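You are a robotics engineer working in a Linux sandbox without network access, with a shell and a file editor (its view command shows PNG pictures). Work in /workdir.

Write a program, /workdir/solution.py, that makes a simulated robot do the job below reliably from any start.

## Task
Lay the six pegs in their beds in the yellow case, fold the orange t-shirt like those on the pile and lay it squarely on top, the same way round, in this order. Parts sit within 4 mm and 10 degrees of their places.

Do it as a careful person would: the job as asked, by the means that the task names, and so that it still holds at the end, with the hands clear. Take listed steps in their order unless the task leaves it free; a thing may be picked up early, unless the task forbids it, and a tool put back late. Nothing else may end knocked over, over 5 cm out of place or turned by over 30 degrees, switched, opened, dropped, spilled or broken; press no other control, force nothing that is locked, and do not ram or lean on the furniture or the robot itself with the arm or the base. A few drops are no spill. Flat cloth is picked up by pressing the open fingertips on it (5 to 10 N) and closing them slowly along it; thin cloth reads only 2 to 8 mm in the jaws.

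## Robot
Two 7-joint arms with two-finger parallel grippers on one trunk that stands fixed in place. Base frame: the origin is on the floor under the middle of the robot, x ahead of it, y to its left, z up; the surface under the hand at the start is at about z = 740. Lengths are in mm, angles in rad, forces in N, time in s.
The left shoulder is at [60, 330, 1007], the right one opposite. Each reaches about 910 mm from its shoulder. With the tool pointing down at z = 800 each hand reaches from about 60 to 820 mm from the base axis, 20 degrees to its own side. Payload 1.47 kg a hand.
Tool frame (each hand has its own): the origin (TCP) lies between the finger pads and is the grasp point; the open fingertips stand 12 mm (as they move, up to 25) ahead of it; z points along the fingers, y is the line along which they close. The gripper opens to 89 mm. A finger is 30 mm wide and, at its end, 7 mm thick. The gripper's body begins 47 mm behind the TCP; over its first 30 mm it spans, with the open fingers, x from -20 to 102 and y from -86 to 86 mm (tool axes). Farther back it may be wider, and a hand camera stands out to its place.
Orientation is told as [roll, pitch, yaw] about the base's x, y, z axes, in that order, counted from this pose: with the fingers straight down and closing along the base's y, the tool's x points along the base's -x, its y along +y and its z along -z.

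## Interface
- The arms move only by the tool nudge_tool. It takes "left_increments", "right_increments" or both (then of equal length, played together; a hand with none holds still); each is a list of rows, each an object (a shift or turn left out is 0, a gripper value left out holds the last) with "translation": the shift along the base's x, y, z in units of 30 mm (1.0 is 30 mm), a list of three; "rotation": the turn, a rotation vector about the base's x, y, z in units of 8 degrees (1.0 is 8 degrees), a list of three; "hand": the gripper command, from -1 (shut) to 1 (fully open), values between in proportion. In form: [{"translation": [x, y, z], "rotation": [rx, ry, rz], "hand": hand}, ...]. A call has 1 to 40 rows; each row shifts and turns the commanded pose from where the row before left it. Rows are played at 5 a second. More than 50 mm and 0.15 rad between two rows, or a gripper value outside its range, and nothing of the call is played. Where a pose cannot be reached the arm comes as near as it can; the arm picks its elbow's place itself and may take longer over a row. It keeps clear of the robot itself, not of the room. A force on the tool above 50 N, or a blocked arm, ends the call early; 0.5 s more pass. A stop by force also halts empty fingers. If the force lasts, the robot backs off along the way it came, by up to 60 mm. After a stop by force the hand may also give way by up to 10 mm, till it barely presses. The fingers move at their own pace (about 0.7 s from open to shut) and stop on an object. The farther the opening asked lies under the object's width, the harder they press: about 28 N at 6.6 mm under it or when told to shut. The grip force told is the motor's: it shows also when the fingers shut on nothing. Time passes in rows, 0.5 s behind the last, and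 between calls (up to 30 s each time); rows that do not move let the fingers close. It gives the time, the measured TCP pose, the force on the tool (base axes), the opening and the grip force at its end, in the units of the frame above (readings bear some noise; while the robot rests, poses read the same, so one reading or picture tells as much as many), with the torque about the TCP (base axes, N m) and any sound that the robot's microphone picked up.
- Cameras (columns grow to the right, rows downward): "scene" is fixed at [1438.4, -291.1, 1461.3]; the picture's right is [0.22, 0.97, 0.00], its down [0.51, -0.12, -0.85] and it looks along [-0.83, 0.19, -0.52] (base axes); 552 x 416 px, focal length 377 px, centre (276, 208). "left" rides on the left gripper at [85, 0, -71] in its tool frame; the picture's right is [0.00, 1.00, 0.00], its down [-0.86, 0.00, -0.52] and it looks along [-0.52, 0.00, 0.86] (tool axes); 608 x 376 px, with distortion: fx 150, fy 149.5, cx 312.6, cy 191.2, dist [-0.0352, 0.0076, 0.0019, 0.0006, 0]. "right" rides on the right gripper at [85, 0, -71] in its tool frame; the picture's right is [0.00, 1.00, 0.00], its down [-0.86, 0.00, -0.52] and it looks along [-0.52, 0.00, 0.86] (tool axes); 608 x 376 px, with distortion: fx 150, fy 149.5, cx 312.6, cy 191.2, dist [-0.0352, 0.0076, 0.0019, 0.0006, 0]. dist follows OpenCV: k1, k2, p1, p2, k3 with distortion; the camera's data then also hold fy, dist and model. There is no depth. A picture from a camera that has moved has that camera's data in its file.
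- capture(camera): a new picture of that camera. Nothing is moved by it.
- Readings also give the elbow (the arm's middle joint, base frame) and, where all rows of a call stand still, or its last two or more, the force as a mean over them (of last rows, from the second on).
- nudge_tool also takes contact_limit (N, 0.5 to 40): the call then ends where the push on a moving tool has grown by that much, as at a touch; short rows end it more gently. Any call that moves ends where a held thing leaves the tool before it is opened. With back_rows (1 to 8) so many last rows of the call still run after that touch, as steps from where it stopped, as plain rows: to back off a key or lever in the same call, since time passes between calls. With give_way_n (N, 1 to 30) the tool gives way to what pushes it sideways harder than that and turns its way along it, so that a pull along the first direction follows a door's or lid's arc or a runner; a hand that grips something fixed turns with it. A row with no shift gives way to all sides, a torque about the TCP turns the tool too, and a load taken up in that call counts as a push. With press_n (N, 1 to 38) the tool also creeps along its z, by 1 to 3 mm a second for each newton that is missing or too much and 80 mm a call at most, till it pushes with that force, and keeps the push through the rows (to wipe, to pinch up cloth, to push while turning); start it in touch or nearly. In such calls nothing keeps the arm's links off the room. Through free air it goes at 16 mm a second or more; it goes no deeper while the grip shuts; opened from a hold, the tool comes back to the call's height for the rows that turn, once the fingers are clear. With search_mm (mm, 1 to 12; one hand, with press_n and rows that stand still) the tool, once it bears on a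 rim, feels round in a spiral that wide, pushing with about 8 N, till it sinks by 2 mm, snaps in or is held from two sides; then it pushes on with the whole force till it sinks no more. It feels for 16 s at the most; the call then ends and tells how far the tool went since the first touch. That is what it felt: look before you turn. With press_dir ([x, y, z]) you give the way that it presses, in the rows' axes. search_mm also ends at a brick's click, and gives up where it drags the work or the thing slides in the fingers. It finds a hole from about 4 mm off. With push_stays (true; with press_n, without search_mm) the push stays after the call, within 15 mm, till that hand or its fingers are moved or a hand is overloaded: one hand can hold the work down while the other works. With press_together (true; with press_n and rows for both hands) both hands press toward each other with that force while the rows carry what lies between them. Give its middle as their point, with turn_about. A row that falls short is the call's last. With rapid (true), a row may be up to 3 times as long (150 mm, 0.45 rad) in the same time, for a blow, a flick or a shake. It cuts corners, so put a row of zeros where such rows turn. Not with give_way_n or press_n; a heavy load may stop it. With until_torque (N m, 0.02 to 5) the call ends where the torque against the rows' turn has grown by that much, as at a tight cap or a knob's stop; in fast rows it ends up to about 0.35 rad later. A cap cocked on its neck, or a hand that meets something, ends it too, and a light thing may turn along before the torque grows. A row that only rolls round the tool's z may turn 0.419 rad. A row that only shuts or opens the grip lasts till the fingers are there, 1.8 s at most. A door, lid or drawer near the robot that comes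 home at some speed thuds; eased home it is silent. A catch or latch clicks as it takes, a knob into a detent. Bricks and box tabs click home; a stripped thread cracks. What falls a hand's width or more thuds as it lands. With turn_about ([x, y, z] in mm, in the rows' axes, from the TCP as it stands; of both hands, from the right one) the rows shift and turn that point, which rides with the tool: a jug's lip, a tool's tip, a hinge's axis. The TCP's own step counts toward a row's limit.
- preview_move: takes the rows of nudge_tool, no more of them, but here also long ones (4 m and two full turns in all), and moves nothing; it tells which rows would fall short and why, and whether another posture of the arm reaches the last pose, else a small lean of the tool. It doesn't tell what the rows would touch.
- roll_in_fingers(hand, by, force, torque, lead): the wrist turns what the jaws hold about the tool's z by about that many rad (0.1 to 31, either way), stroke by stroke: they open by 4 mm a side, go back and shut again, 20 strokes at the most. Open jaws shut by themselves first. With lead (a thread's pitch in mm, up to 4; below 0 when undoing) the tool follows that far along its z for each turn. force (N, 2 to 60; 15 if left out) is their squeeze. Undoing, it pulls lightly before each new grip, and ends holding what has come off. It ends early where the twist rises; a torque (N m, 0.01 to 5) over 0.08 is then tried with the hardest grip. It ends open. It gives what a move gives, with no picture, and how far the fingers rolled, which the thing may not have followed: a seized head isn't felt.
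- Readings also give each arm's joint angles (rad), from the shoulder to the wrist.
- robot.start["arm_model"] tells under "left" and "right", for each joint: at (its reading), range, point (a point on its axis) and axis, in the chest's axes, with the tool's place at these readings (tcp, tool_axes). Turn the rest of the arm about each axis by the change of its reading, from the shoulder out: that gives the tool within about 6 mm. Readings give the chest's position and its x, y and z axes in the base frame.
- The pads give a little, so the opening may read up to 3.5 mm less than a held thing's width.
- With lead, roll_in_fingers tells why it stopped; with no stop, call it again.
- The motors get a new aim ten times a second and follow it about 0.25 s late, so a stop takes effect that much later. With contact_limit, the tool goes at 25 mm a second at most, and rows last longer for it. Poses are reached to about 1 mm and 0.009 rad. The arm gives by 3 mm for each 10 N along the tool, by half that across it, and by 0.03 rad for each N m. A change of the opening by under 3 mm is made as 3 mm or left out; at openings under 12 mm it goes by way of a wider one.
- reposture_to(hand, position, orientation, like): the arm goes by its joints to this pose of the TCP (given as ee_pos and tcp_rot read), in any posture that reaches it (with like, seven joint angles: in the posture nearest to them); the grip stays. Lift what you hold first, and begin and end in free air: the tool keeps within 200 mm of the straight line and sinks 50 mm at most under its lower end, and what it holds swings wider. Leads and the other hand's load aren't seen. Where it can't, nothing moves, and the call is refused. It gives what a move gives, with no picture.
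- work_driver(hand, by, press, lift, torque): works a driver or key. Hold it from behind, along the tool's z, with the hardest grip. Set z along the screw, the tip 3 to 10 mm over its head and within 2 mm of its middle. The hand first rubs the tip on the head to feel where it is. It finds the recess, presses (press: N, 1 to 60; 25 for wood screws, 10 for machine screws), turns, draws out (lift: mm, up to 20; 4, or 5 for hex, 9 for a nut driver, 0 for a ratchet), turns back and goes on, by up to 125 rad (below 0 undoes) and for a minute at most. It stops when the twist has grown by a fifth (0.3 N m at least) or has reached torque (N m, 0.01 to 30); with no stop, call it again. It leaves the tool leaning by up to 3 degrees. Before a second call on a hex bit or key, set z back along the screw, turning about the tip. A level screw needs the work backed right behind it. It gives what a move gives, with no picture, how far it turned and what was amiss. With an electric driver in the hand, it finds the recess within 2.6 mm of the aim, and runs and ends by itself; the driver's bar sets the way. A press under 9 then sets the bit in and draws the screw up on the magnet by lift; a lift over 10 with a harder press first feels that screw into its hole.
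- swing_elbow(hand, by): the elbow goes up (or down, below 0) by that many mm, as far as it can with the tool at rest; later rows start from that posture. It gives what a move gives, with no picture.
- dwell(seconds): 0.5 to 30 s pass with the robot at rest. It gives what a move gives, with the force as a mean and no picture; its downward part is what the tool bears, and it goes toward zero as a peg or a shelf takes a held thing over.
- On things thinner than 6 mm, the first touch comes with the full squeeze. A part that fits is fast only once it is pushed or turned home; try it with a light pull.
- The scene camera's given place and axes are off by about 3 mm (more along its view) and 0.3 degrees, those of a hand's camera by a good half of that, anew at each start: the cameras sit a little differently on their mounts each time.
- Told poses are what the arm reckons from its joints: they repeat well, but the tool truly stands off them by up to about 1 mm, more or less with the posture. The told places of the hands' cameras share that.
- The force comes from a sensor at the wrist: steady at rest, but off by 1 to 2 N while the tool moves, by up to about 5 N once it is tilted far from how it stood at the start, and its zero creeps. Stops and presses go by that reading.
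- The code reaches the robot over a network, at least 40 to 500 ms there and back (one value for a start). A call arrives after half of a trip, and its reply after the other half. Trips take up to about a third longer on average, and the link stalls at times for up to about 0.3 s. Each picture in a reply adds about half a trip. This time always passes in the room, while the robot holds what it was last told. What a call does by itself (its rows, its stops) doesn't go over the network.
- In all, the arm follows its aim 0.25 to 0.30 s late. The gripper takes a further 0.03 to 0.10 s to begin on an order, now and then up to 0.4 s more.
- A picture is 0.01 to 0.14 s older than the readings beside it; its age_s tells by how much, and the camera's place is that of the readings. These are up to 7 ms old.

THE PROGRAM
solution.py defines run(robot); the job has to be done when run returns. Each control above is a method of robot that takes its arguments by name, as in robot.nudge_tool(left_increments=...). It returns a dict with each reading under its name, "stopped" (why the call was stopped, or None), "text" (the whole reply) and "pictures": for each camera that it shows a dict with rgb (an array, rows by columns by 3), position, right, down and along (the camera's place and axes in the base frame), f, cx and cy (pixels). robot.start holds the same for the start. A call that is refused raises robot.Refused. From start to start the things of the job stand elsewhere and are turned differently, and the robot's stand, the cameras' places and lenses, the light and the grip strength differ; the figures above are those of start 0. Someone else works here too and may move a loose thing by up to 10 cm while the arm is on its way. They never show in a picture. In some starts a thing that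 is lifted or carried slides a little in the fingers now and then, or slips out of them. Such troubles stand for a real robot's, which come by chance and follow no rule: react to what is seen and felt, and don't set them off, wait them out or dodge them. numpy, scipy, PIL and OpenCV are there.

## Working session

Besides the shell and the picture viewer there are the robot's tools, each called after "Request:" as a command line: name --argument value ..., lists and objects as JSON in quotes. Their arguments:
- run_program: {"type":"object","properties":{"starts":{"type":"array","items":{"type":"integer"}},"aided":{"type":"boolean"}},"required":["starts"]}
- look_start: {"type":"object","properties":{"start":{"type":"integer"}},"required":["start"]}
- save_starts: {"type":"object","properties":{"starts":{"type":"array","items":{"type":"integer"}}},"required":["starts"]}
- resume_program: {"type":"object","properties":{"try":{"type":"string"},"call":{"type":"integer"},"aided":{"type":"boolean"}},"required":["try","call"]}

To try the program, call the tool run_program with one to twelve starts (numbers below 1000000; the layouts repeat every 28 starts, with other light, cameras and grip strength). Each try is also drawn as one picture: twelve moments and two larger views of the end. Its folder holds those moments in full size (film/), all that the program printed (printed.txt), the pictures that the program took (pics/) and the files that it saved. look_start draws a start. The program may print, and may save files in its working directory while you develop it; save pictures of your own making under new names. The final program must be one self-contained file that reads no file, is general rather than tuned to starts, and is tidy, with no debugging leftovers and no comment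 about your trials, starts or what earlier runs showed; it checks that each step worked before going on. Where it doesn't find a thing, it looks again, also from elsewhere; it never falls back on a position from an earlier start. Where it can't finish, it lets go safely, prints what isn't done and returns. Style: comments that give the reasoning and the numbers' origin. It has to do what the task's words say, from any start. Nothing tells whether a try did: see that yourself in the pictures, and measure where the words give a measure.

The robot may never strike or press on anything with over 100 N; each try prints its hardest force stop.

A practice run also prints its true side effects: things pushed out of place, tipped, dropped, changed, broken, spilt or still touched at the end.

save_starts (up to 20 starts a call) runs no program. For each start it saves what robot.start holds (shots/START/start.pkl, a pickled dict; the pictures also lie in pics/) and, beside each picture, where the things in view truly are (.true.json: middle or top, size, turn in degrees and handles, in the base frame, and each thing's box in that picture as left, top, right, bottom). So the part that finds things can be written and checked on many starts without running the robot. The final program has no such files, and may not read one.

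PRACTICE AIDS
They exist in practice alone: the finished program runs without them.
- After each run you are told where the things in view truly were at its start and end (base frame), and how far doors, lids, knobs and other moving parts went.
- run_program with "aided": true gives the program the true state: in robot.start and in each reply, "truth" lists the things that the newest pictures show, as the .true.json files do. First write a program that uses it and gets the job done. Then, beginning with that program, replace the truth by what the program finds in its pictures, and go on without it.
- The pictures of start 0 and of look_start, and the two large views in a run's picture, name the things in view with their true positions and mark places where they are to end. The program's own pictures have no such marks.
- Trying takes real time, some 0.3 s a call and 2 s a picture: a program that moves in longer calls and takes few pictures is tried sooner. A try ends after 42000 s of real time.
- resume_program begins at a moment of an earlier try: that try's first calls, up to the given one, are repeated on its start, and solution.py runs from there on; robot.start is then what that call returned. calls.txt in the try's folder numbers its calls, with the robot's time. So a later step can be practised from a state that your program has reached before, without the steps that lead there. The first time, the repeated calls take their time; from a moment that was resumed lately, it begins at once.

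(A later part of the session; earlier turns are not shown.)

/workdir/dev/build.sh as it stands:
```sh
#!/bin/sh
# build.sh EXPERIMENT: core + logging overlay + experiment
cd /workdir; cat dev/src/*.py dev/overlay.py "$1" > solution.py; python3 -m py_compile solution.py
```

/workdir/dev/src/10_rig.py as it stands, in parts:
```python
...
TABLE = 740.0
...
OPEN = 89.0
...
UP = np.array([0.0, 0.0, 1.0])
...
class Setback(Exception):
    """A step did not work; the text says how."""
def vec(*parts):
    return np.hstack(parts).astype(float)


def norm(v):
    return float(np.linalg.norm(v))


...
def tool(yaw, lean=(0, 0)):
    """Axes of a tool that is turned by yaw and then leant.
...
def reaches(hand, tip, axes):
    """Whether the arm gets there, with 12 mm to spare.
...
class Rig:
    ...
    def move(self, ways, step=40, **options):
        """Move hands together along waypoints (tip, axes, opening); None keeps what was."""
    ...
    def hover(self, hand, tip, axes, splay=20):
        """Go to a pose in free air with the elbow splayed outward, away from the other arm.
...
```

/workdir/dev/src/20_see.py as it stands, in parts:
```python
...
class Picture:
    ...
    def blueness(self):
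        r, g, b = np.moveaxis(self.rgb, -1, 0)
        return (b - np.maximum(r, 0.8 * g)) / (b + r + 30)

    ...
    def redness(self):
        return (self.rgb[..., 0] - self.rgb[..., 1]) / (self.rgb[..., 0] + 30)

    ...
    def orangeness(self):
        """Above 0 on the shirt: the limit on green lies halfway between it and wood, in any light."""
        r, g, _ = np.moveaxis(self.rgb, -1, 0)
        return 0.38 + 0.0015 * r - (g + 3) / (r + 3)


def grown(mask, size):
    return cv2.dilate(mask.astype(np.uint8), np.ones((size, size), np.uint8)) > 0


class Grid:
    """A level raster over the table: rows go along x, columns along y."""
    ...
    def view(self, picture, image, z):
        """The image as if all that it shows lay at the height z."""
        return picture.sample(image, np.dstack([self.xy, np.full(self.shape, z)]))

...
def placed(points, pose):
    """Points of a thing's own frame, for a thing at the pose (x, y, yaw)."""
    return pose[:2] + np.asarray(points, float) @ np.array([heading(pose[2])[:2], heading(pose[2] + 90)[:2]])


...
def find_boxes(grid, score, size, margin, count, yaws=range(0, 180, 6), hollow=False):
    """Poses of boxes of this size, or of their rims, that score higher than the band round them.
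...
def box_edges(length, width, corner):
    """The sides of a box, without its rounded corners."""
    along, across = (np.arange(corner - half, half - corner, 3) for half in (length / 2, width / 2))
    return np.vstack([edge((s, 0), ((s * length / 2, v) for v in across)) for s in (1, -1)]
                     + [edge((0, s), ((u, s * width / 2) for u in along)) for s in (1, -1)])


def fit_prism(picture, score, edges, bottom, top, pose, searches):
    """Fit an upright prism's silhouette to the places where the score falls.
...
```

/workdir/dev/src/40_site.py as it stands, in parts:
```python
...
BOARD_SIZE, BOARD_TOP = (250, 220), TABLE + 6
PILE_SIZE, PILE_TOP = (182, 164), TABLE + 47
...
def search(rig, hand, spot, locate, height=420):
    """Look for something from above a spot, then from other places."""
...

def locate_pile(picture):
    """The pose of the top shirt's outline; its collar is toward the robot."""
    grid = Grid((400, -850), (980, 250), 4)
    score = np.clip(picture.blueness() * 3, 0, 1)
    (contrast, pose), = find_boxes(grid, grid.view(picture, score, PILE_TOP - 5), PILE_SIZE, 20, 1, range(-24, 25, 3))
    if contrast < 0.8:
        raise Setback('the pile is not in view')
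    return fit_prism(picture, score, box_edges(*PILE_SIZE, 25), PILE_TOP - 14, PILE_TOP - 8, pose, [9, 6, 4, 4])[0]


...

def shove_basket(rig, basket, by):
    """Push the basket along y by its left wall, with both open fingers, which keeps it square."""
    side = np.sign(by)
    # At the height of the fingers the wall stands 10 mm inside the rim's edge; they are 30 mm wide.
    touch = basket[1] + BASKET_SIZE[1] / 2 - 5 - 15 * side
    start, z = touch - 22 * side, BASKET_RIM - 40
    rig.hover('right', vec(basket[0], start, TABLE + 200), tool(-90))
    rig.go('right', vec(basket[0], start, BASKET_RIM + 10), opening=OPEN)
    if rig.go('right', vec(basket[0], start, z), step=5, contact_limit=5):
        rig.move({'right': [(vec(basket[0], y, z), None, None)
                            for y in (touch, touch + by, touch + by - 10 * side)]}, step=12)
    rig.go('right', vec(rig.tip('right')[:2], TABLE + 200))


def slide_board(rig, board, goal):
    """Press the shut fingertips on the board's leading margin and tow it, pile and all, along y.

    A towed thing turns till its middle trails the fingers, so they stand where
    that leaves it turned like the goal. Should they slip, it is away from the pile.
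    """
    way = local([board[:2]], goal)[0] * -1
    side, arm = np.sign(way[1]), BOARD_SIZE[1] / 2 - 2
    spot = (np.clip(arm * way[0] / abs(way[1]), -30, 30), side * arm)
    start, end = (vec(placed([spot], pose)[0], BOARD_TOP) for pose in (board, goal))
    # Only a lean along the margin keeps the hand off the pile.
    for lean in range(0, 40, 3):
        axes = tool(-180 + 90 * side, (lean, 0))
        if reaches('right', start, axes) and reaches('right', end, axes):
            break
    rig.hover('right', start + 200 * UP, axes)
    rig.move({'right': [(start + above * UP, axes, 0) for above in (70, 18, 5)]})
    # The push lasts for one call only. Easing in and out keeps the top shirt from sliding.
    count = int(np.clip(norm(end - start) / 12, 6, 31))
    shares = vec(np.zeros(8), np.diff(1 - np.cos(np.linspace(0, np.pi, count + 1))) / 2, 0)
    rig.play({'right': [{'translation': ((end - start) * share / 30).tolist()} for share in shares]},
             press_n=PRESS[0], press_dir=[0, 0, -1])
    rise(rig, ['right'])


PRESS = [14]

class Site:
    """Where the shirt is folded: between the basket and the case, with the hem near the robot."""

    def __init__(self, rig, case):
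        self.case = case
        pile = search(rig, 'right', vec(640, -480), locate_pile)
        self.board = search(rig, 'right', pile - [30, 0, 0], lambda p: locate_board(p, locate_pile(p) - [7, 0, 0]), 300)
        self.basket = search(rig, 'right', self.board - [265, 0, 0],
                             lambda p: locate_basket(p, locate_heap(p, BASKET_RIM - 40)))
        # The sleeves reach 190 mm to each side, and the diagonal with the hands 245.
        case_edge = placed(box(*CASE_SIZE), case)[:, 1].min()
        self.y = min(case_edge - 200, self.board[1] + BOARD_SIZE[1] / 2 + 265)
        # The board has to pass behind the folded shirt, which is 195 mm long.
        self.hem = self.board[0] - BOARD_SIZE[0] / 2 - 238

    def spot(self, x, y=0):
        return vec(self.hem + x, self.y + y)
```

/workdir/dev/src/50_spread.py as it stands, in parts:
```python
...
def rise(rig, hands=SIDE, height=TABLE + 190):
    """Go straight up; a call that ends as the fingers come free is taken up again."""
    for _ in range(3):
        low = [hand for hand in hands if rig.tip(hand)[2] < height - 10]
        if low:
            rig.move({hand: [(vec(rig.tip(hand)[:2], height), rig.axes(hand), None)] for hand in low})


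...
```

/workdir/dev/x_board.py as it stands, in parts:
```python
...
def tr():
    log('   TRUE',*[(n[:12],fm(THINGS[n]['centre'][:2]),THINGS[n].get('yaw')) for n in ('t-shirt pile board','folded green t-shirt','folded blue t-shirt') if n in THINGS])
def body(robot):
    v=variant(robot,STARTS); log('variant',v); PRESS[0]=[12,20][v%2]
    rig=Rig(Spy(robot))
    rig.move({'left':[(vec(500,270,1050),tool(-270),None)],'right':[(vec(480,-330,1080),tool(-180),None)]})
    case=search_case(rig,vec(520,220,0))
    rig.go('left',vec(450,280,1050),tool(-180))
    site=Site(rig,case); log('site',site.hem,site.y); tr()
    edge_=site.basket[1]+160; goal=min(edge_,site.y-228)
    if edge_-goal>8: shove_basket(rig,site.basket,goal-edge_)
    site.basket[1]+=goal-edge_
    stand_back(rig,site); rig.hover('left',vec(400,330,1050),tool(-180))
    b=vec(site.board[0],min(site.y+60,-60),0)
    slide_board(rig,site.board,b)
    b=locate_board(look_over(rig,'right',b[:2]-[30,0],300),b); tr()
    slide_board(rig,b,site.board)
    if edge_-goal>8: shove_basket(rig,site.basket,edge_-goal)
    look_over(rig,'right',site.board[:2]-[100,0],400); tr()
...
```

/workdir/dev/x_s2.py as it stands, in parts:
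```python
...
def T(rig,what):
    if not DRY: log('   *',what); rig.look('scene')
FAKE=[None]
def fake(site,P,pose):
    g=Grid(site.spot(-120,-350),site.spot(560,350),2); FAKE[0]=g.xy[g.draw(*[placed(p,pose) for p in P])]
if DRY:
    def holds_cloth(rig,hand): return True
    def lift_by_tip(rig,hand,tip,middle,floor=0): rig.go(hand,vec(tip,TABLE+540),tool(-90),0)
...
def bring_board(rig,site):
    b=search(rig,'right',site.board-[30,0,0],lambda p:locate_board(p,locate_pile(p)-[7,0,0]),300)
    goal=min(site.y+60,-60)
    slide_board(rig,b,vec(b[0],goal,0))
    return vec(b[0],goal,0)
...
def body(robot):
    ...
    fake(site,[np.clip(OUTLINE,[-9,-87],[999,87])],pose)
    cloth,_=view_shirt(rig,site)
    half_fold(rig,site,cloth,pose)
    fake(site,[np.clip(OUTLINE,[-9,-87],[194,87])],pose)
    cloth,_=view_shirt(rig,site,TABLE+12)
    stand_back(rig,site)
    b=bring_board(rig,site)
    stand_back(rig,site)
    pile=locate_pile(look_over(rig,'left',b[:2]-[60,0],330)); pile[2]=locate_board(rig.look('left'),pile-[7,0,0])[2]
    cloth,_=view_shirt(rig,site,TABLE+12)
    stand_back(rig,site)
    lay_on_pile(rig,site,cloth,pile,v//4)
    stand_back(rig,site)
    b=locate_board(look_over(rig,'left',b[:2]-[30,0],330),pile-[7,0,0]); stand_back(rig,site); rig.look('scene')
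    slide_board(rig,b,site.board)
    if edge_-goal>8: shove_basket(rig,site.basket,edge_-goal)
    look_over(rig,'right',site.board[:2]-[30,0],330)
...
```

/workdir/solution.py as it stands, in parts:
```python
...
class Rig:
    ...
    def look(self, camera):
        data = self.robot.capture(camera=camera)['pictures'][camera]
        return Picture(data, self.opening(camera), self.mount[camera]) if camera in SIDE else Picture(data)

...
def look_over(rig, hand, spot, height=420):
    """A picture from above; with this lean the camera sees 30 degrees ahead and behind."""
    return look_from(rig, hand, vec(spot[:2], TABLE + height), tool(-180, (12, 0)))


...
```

```bash
cd /workdir; python3 - <<'E'
p='dev/src/40_site.py'; s=open(p).read()
a=s.index("def slide_board"); b=s.index("class Site")
s=s[:a]+'''def drag(rig, start, end, yaw, toward, opening, press):
    """Press the right hand's fingertips down and draw them along; if need be they lean, but only toward that way."""
    def axes(tip):
        leant = [tool(yaw, angle * vec(toward)) for angle in range(30)]
        return next((a for a in leant if reaches('right', tip, a)), leant[-1])

    rig.hover('right', start + 200 * UP, axes(start))
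    rig.move({'right': [(start + above * UP, axes(start), opening) for above in (70, 18, 6)]})
    # The push lasts for one call only. Easing in and out keeps the top shirt from sliding.
    count = int(np.clip(norm(end - start) / 12, 6, 31))
    shares = vec(np.zeros(8), (1 - np.cos(np.linspace(0, np.pi, count + 1))) / 2)
    tips = start + shares[:, None] * (end - start)
    rig.move({'right': [(tip + 6 * UP, axes(tip), None) for tip in tips]}, press_n=press, press_dir=[0, 0, -1])
    rise(rig, ['right'])


def push_board(rig, board, goal):
    """Push the board's edge along y with both open fingers, which squares it.

    They stand as near to the robot as they can and still straddle its middle.
    """
    side = np.sign(board[1] - goal[1])
    # Open tips are 24 mm wide, and stand 12.5 mm behind the shut ones.
    start, end = (vec(placed([(-22, side * (BOARD_SIZE[1] / 2 + 12 + gap))], pose)[0], TABLE - 12.5)
                  for pose, gap in ((board, 10 + 0.8 * abs(board[2] - goal[2])), (goal, 0)))
    drag(rig, start, end, goal[2] - 180 + 90 * side, (0, side), OPEN, 4)


def tow_board(rig, board, y):
    """Tow the board to the right by its margin, for where its left edge is out of reach."""
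    start = vec(placed([(0, 2 - BOARD_SIZE[1] / 2)], board)[0], BOARD_TOP)
    drag(rig, start, start + [0, y - board[1], 0], board[2] - 270, (1, 0), 0, 10)


'''+s[b:]
a=s.index("def locate_pile"); b=s.index("def shove_basket")
s=s[:a]+'''def locate_pile(picture, orange=False):
    """The pose of the top shirt's outline; its collar is toward the robot."""
    grid = Grid((400, -850), (980, 250), 4)
    score = np.clip(np.maximum(picture.blueness() * 3, orange * picture.orangeness() * 20), 0, 1)
    (contrast, pose), = find_boxes(grid, grid.view(picture, score, PILE_TOP - 5), PILE_SIZE, 20, 1, range(-30, 31, 3))
    if contrast < 0.7:
        raise Setback('the pile is not in view')
    return fit_prism(picture, score, box_edges(*PILE_SIZE, 25), PILE_TOP - 14, PILE_TOP - 8, pose, [9, 6, 4, 4])[0]


def locate_board(picture, orange=False):
    """The board is redder than the table; the pile, whose outline's middle lies 7 mm behind its own, leads to it."""
    covered = grown((picture.orangeness() > 0) | (picture.redness() < -0.1), 3)
    pose, _, share = fit_prism(picture, np.where(covered, np.nan, 4 * picture.redness()), box_edges(*BOARD_SIZE, 8),
                               TABLE, BOARD_TOP, locate_pile(picture, orange) - [7, 0, 0], [14, 9, 4, 4])
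    if share < 0.25:
        raise Setback("the pile's board is not in view")
    return pose


'''+s[b:]
s=s.replace("lambda p: locate_board(p, locate_pile(p) - [7, 0, 0]), 300)","locate_board, 300)")
open(p,'w').write(s)
p='dev/x_board.py'; s=open(p).read()
a=s.index("    slide_board(rig,site.board,b)"); b=s.index("    if edge_-goal>8: shove_basket(rig,site.basket,edge_-goal)")
s=s[:a]+'''    push_board(rig,site.board,b)
    b=search(rig,'right',b[:2]-[30,0],locate_board,300); tr()
    tow_board(rig,b,-275); b[1]=-275
    b=search(rig,'right',b[:2]-[30,0],locate_board,300); tr()
    push_board(rig,b,site.board)
'''+s[b:]
s=s.replace("; PRESS[0]=[12,20][v%2]","").replace(" rig.hover('left',vec(400,330,1050),tool(-180))","")
open(p,'w').write(s)
E
sh dev/build.sh dev/x_board.py
```

```text
(no output)
```

Request:
run_program --starts '[0,8,17,26]' --aided true

```text
start 0: the program ran to its end; ended at 100 s after 40 calls; force stops 0; side effects: none; picture: runs/026_start0/film.png
truly, at the start (base frame, mm): yellow peg case middle [520.0, 137.0, 747.0], turned -125.0 degrees; blue storm peg middle [683.0, 114.0, 752.0], turned 89.0 degrees; blue storm peg middle [694.0, 208.0, 752.0], turned 76.0 degrees; blue storm peg middle [727.0, 109.0, 752.0], turned -93.0 degrees; blue storm peg middle [738.0, 203.0, 752.0], turned -103.0 degrees; blue storm peg middle [771.0, 104.0, 752.0], turned 87.0 degrees; blue storm peg middle [782.0, 198.0, 752.0], turned 78.0 degrees; orange t-shirt middle [427.0, -547.0, 778.0], its own corners (two of the hem, then the upper outer ends) [[522.0, -512.0, 747.0], [430.0, -512.0, 745.0], [356.0, -477.0, 748.0], [464.0, -641.0, 745.0]], the middle of its top edge [334.0, -591.0, 755.0], 23% lying open; laundry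 soap bar middle [530.0, 640.0, 875.0], turned -160.0 degrees; kitchen scale middle [760.0, 720.0, 869.0], turned 0.0 degrees
truly, at the end (base frame, mm): yellow peg case middle [520.0, 137.0, 747.0], turned -125.0 degrees; blue storm peg middle [683.0, 114.0, 752.0], turned 89.0 degrees; blue storm peg middle [694.0, 208.0, 752.0], turned 76.0 degrees; blue storm peg middle [727.0, 109.0, 752.0], turned -93.0 degrees; blue storm peg middle [738.0, 203.0, 752.0], turned -103.0 degrees; blue storm peg middle [771.0, 104.0, 752.0], turned 87.0 degrees; blue storm peg middle [782.0, 198.0, 752.0], turned 78.0 degrees; orange t-shirt middle [426.0, -540.0, 777.0], its own corners (two of the hem, then the upper outer ends) [[522.0, -506.0, 747.0], [430.0, -504.0, 745.0], [357.0, -468.0, 748.0], [461.0, -634.0, 745.0]], the middle of its top edge [332.0, -581.0, 755.0], 23% lying open; small white clothes basket middle [425.0, -551.0, 785.0], turned 90.0 degrees; folded blue t-shirt middle [701.0, -588.0, 776.0], turned 88.0 degrees; folded green t-shirt middle [697.0, -586.0, 756.0], turned 87.0 degrees; t-shirt pile board middle [696.0, -588.0, 743.0], turned 88.0 degrees; peg tray middle [732.0, 156.0, 746.0], turned 83.0 degrees
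truly, parts that move: blue mailer right inner wall turns from 90 (shut) to 0 (open) degrees: 0 at the start, 0 to 0 on the way, 0 at the end; blue mailer right outer wall turns from 90 (shut) to 0 (open) degrees: 0 at the start, 0 to 0 on the way, 0 at the end

start 8: the program ran to its end; ended at 106 s after 40 calls; force stops 0; side effects: none; picture: runs/026_start8/film.png
truly, at the start (base frame, mm): yellow peg case middle [588.0, 186.0, 747.0], turned 94.0 degrees; blue storm peg middle [720.0, 229.0, 752.0], turned 89.0 degrees; blue storm peg middle [732.0, 323.0, 752.0], turned 76.0 degrees; blue storm peg middle [764.0, 223.0, 752.0], turned -93.0 degrees; blue storm peg middle [776.0, 317.0, 752.0], turned -103.0 degrees; blue storm peg middle [808.0, 218.0, 752.0], turned 87.0 degrees; blue storm peg middle [820.0, 311.0, 752.0], turned 78.0 degrees; orange t-shirt middle [471.0, -420.0, 778.0], its own corners (two of the hem, then the upper outer ends) [[568.0, -391.0, 747.0], [476.0, -385.0, 745.0], [404.0, -346.0, 748.0], [502.0, -516.0, 745.0]], the middle of its top edge [375.0, -458.0, 755.0], 23% lying open; laundry soap bar middle [580.0, 740.0, 875.0], turned -160.0 degrees; small white clothes basket middle [469.0, -431.0, 785.0], turned 88.0 degrees
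truly, at the end (base frame, mm): yellow peg case middle [588.0, 186.0, 747.0], turned 94.0 degrees; blue storm peg middle [720.0, 229.0, 752.0], turned 89.0 degrees; blue storm peg middle [732.0, 323.0, 752.0], turned 76.0 degrees; blue storm peg middle [764.0, 223.0, 752.0], turned -93.0 degrees; blue storm peg middle [776.0, 317.0, 752.0], turned -103.0 degrees; blue storm peg middle [808.0, 218.0, 752.0], turned 87.0 degrees; blue storm peg middle [820.0, 311.0, 752.0], turned 78.0 degrees; orange t-shirt middle [472.0, -415.0, 777.0], its own corners (two of the hem, then the upper outer ends) [[570.0, -382.0, 747.0], [478.0, -379.0, 745.0], [404.0, -342.0, 749.0], [506.0, -510.0, 745.0]], the middle of its top edge [378.0, -454.0, 755.0], 23% lying open; small white clothes basket middle [471.0, -426.0, 785.0], turned 90.0 degrees; folded blue t-shirt middle [745.0, -494.0, 776.0], turned 89.0 degrees; folded green t-shirt middle [741.0, -490.0, 756.0], turned 88.0 degrees; t-shirt pile board middle [740.0, -491.0, 743.0], turned 89.0 degrees; peg tray middle [770.0, 270.0, 746.0], turned 83.0 degrees

start 17: the program ran to its end; ended at 79 s after 30 calls; force stops 0; side effects: none; picture: runs/026_start17/film.png
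truly, at the start (base frame, mm): yellow peg case middle [531.0, 293.0, 747.0], turned -19.0 degrees; blue storm peg middle [722.0, 209.0, 752.0], turned 97.0 degrees; blue storm peg middle [721.0, 303.0, 752.0], turned 84.0 degrees; blue storm peg middle [766.0, 209.0, 752.0], turned -85.0 degrees; blue storm peg middle [765.0, 303.0, 752.0], turned -95.0 degrees; blue storm peg middle [810.0, 209.0, 752.0], turned 95.0 degrees; blue storm peg middle [809.0, 304.0, 752.0], turned 86.0 degrees; orange t-shirt middle [481.0, -450.0, 778.0], its own corners (two of the hem, then the upper outer ends) [[578.0, -418.0, 747.0], [486.0, -414.0, 745.0], [413.0, -377.0, 748.0], [516.0, -545.0, 745.0]], the middle of its top edge [387.0, -490.0, 755.0], 23% lying open; peg tray middle [765.0, 256.0, 746.0], turned 91.0 degrees; small white clothes basket middle [480.0, -460.0, 785.0], turned 90.0 degrees
truly, at the end (base frame, mm): yellow peg case middle [531.0, 293.0, 747.0], turned -19.0 degrees; blue storm peg middle [722.0, 209.0, 752.0], turned 97.0 degrees; blue storm peg middle [721.0, 303.0, 752.0], turned 84.0 degrees; blue storm peg middle [766.0, 209.0, 752.0], turned -85.0 degrees; blue storm peg middle [765.0, 303.0, 752.0], turned -95.0 degrees; blue storm peg middle [810.0, 209.0, 752.0], turned 95.0 degrees; blue storm peg middle [809.0, 304.0, 752.0], turned 86.0 degrees; orange t-shirt middle [481.0, -450.0, 778.0], its own corners (two of the hem, then the upper outer ends) [[578.0, -418.0, 747.0], [486.0, -414.0, 745.0], [413.0, -377.0, 748.0], [516.0, -545.0, 745.0]], the middle of its top edge [387.0, -490.0, 755.0], 23% lying open; small white clothes basket middle [480.0, -460.0, 785.0], turned 90.0 degrees; folded blue t-shirt middle [753.0, -447.0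, 776.0], turned 88.0 degrees; folded green t-shirt middle [750.0, -443.0, 756.0], turned 87.0 degrees; t-shirt pile board middle [749.0, -444.0, 743.0], turned 87.0 degrees; peg tray middle [765.0, 256.0, 746.0], turned 91.0 degrees

start 26: the program ran to its end; ended at 95 s after 40 calls; force stops 0; side effects: none; picture: runs/026_start26/film.png
truly, at the start (base frame, mm): yellow peg case middle [473.0, 308.0, 747.0], turned -122.0 degrees; blue storm peg middle [641.0, 328.0, 752.0], turned 96.0 degrees; blue storm peg middle [641.0, 422.0, 752.0], turned 83.0 degrees; blue storm peg middle [685.0, 328.0, 752.0], turned -86.0 degrees; blue storm peg middle [685.0, 422.0, 752.0], turned -96.0 degrees; blue storm peg middle [729.0, 328.0, 752.0], turned 94.0 degrees; blue storm peg middle [729.0, 422.0, 752.0], turned 85.0 degrees; orange t-shirt middle [382.0, -354.0, 778.0], its own corners (two of the hem, then the upper outer ends) [[479.0, -322.0, 747.0], [387.0, -318.0, 745.0], [314.0, -281.0, 748.0], [417.0, -449.0, 745.0]], the middle of its top edge [288.0, -394.0, 755.0], 23% lying open; small white clothes basket middle [381.0, -364.0, 785.0], turned 90.0 degrees
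truly, at the end (base frame, mm): yellow peg case middle [473.0, 308.0, 747.0], turned -122.0 degrees; blue storm peg middle [641.0, 328.0, 752.0], turned 96.0 degrees; blue storm peg middle [641.0, 422.0, 752.0], turned 83.0 degrees; blue storm peg middle [685.0, 328.0, 752.0], turned -86.0 degrees; blue storm peg middle [685.0, 422.0, 752.0], turned -96.0 degrees; blue storm peg middle [729.0, 328.0, 752.0], turned 94.0 degrees; blue storm peg middle [729.0, 422.0, 752.0], turned 85.0 degrees; orange t-shirt middle [381.0, -348.0, 777.0], its own corners (two of the hem, then the upper outer ends) [[478.0, -315.0, 747.0], [386.0, -312.0, 745.0], [312.0, -276.0, 748.0], [415.0, -443.0, 745.0]], the middle of its top edge [287.0, -388.0, 755.0], 23% lying open; small white clothes basket middle [380.0, -359.0, 785.0], turned 90.0 degrees; folded blue t-shirt middle [652.0, -404.0, 776.0], turned 87.0 degrees; folded green t-shirt middle [649.0, -400.0, 756.0], turned 85.0 degrees; t-shirt pile board middle [647.0, -401.0, 743.0], turned 86.0 degrees; peg tray middle [685.0, 375.0, 746.0], turned 90.0 degrees
truly, parts that move: blue mailer right front ear turns from 90 (shut) to 0 (open) degrees: -0 at the start, -0 to -0 on the way, -0 at the end; blue mailer front wall turns from 90 (shut) to 0 (open) degrees: 0 at the start, 0 to 0 on the way, 0 at the end
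```

```bash
cd /workdir; for s in 0 8 17 26; do echo == $s; grep -E "variant|TRUE|drag|Setback|Error|REFUSED" runs/026_start$s/log.txt | cut -c1-200; done
```

```text
== 0
variant 0
   TRUE ('t-shirt pile', [700, -589], 87.0) ('folded green', [701, -588], 86.0) ('folded blue ', [704, -592], 88.0)
#19 drag t=42.0 r=3 R=[671, -714, 758] w88.8 g0 [1, 0, 1] 
#20 drag t=50.7 r=31 R=[677, -274, 753] w89.3 g0 [-1, -4, 5] 
   TRUE ('t-shirt pile', [699, -146], 90.0) ('folded green', [699, -145], 89.0) ('folded blue ', [703, -149], 91.0)
#25 drag t=60.7 r=5 R=[701, -250, 776] w0.0 g23 [0, 0, 0] 
#26 drag t=65.4 r=19 R=[704, -380, 771] w0.0 g22 [0, 4, 10] 
   TRUE ('t-shirt pile', [724, -273], 79.0) ('folded green', [727, -271], 78.0) ('folded blue ', [728, -274], 80.0)
#31 drag t=77.1 r=4 R=[731, -130, 758] w88.8 g0 [0, 0, -1] 
#32 drag t=85.0 r=24 R=[684, -460, 753] w89.3 g0 [0, 4, 4] 
   TRUE ('t-shirt pile', [696, -588], 88.0) ('folded green', [697, -586], 87.0) ('folded blue ', [701, -588], 88.0)
== 8
variant 3
   TRUE ('t-shirt pile', [743, -491], 88.0) ('folded green', [743, -489], 88.0) ('folded blue ', [747, -494], 89.0)
#19 drag t=42.9 r=4 R=[713, -618, 758] w88.9 g0 [-1, 0, -1] 
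#20 drag t=51.8 r=30 R=[718, -182, 752] w88.9 g0 [0, -3, 3] 
   TRUE ('t-shirt pile', [742, -56], 90.0) ('folded green', [742, -55], 89.0) ('folded blue ', [747, -59], 91.0)
#25 drag t=62.9 r=5 R=[740, -162, 776] w0.0 g23 [0, 0, 0] 
#26 drag t=69.2 r=25 R=[745, -378, 770] w0.0 g22 [-1, 6, 11] 
   TRUE ('t-shirt pile', [756, -263], 85.0) ('folded green', [757, -262], 84.0) ('folded blue ', [760, -267], 86.0)
#31 drag t=80.4 r=4 R=[743, -130, 758] w88.9 g0 [0, 0, 0] 
#32 drag t=87.1 r=20 R=[722, -364, 752] w89.2 g1 [-1, 3, 5] 
   TRUE ('t-shirt pile', [740, -491], 89.0) ('folded green', [741, -490], 88.0) ('folded blue ', [745, -494], 89.0)
== 17
variant 5
   TRUE ('t-shirt pile', [750, -441], 87.0) ('folded green', [751, -440], 87.0) ('folded blue ', [755, -444], 88.0)
#14 drag t=29.3 r=5 R=[721, -575, 759] w88.8 g0 [0, 0, 0] 
#15 drag t=38.1 r=35 R=[727, -182, 752] w88.8 g0 [1, -3, 4] 
   TRUE ('t-shirt pile', [749, -56], 90.0) ('folded green', [750, -54], 89.0) ('folded blue ', [754, -59], 91.0)
#20 drag t=48.8 r=4 R=[750, -163, 777] w0.0 g19 [0, 0, 0] 
#21 drag t=55.0 r=25 R=[755, -381, 770] w0.0 g18 [1, 3, 10] 
   TRUE ('t-shirt pile', [739, -263], 99.0) ('folded green', [740, -266], 98.0) ('folded blue ', [744, -266], 100.0)
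#26 drag t=66.0 r=5 R=[697, -127, 759] w88.8 g0 [0, 0, 1] 
#27 drag t=71.8 r=17 R=[735, -317, 752] w88.8 g0 [-1, 3, 4] 
   TRUE ('t-shirt pile', [749, -444], 87.0) ('folded green', [750, -443], 87.0) ('folded blue ', [753, -447], 88.0)
== 26
variant 10
   TRUE ('t-shirt pile', [650, -399], 86.0) ('folded green', [651, -397], 86.0) ('folded blue ', [654, -402], 87.0)
#19 drag t=39.2 r=5 R=[615, -531, 758] w88.8 g0 [0, 0, 0] 
#20 drag t=47.5 r=26 R=[624, -182, 752] w88.8 g0 [1, -3, 4] 
   TRUE ('t-shirt pile', [649, -56], 90.0) ('folded green', [649, -55], 89.0) ('folded blue ', [654, -59], 91.0)
#25 drag t=57.6 r=4 R=[646, -164, 777] w0.0 g23 [0, 0, 0] 
#26 drag t=63.7 r=28 R=[651, -381, 770] w0.0 g22 [1, 2, 9] 
   TRUE ('t-shirt pile', [660, -265], 88.0) ('folded green', [661, -264], 87.0) ('folded blue ', [664, -269], 88.0)
#31 drag t=73.5 r=4 R=[642, -132, 759] w88.8 g0 [0, 0, 0] 
#32 drag t=78.4 r=14 R=[632, -273, 752] w88.8 g1 [1, 3, 4] 
   TRUE ('t-shirt pile', [647, -401], 86.0) ('folded green', [649, -400], 85.0) ('folded blue ', [652, -404], 87.0)
```

```bash
cd /workdir; python3 - <<'E'
p='dev/x_s2.py'; s=open(p).read()
s=s.replace("lambda p:locate_board(p,locate_pile(p)-[7,0,0]),300)","locate_board,300)").replace("    slide_board(rig,b,vec(b[0],goal,0))","    push_board(rig,b,vec(b[0],goal,0))")
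s=s.replace("pile=locate_pile(look_over(rig,'left',b[:2]-[60,0],330)); pile[2]=locate_board(rig.look('left'),pile-[7,0,0])[2]","pile=locate_pile(look_over(rig,'left',b[:2]-[60,0],330))")
a=s.index("    b=locate_board(look_over(rig,'left',b[:2]-[30,0],330)"); b=s.index("    if edge_-goal>8: shove_basket(rig,site.basket,edge_-goal)")
s=s[:a]+'''    rig.look('scene')
    b=search(rig,'right',b[:2]-[30,0],lambda p:locate_board(p,True),300)
    tow_board(rig,b,-275); b[1]=-275
    b=search(rig,'right',b[:2]-[30,0],lambda p:locate_board(p,True),300)
    push_board(rig,b,site.board)
'''+s[b:]
open(p,'w').write(s)
E
sed -n '/^def body/,$p' dev/x_s2.py; sh dev/build.sh dev/x_s2.py; grep -c slide_board solution.py
```

```text
def body(robot):
    v=variant(robot,STARTS); log('variant',v)
    rig=Rig(Spy(robot))
    rig.move({'left':[(vec(500,270,1050),tool(-270),None)],'right':[(vec(480,-330,1080),tool(-180),None)]})
    case=search_case(rig,vec(520,220,0)); calibrate(rig,case)
    rig.go('left',vec(450,280,1050),tool(-180))
    site=Site(rig,case); log('site',site.hem,site.y)
    edge_=site.basket[1]+160; goal=min(edge_,site.y-228)
    if edge_-goal>8: shove_basket(rig,site.basket,goal-edge_)
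    site.basket[1]+=goal-edge_
    stand_back(rig,site)
    cloth,pose=unfold(rig,site,v)
    fv=[0,1,2,3,1,2,3,0,2,3,0,1][v]
    side_fold(rig,site,cloth,pose,1,fv)
    fake(site,[np.minimum(OUTLINE,[999,87])],pose)
    cloth,_=view_shirt(rig,site)
    side_fold(rig,site,cloth,pose,-1,fv)
    fake(site,[np.clip(OUTLINE,[-9,-87],[999,87])],pose)
    cloth,_=view_shirt(rig,site)
    half_fold(rig,site,cloth,pose)
    fake(site,[np.clip(OUTLINE,[-9,-87],[194,87])],pose)
    cloth,_=view_shirt(rig,site,TABLE+12)
    stand_back(rig,site)
    b=bring_board(rig,site)
    stand_back(rig,site)
    pile=locate_pile(look_over(rig,'left',b[:2]-[60,0],330))
    cloth,_=view_shirt(rig,site,TABLE+12)
    stand_back(rig,site)
    lay_on_pile(rig,site,cloth,pile,v//4)
    stand_back(rig,site)
    rig.look('scene')
    b=search(rig,'right',b[:2]-[30,0],lambda p:locate_board(p,True),300)
    tow_board(rig,b,-275); b[1]=-275
    b=search(rig,'right',b[:2]-[30,0],lambda p:locate_board(p,True),300)
    push_board(rig,b,site.board)
    if edge_-goal>8: shove_basket(rig,site.basket,edge_-goal)
    look_over(rig,'right',site.board[:2]-[30,0],330)
def run(robot):
    try: body(robot)
    except Exception:
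        import traceback; log(traceback.format_exc())
0
```

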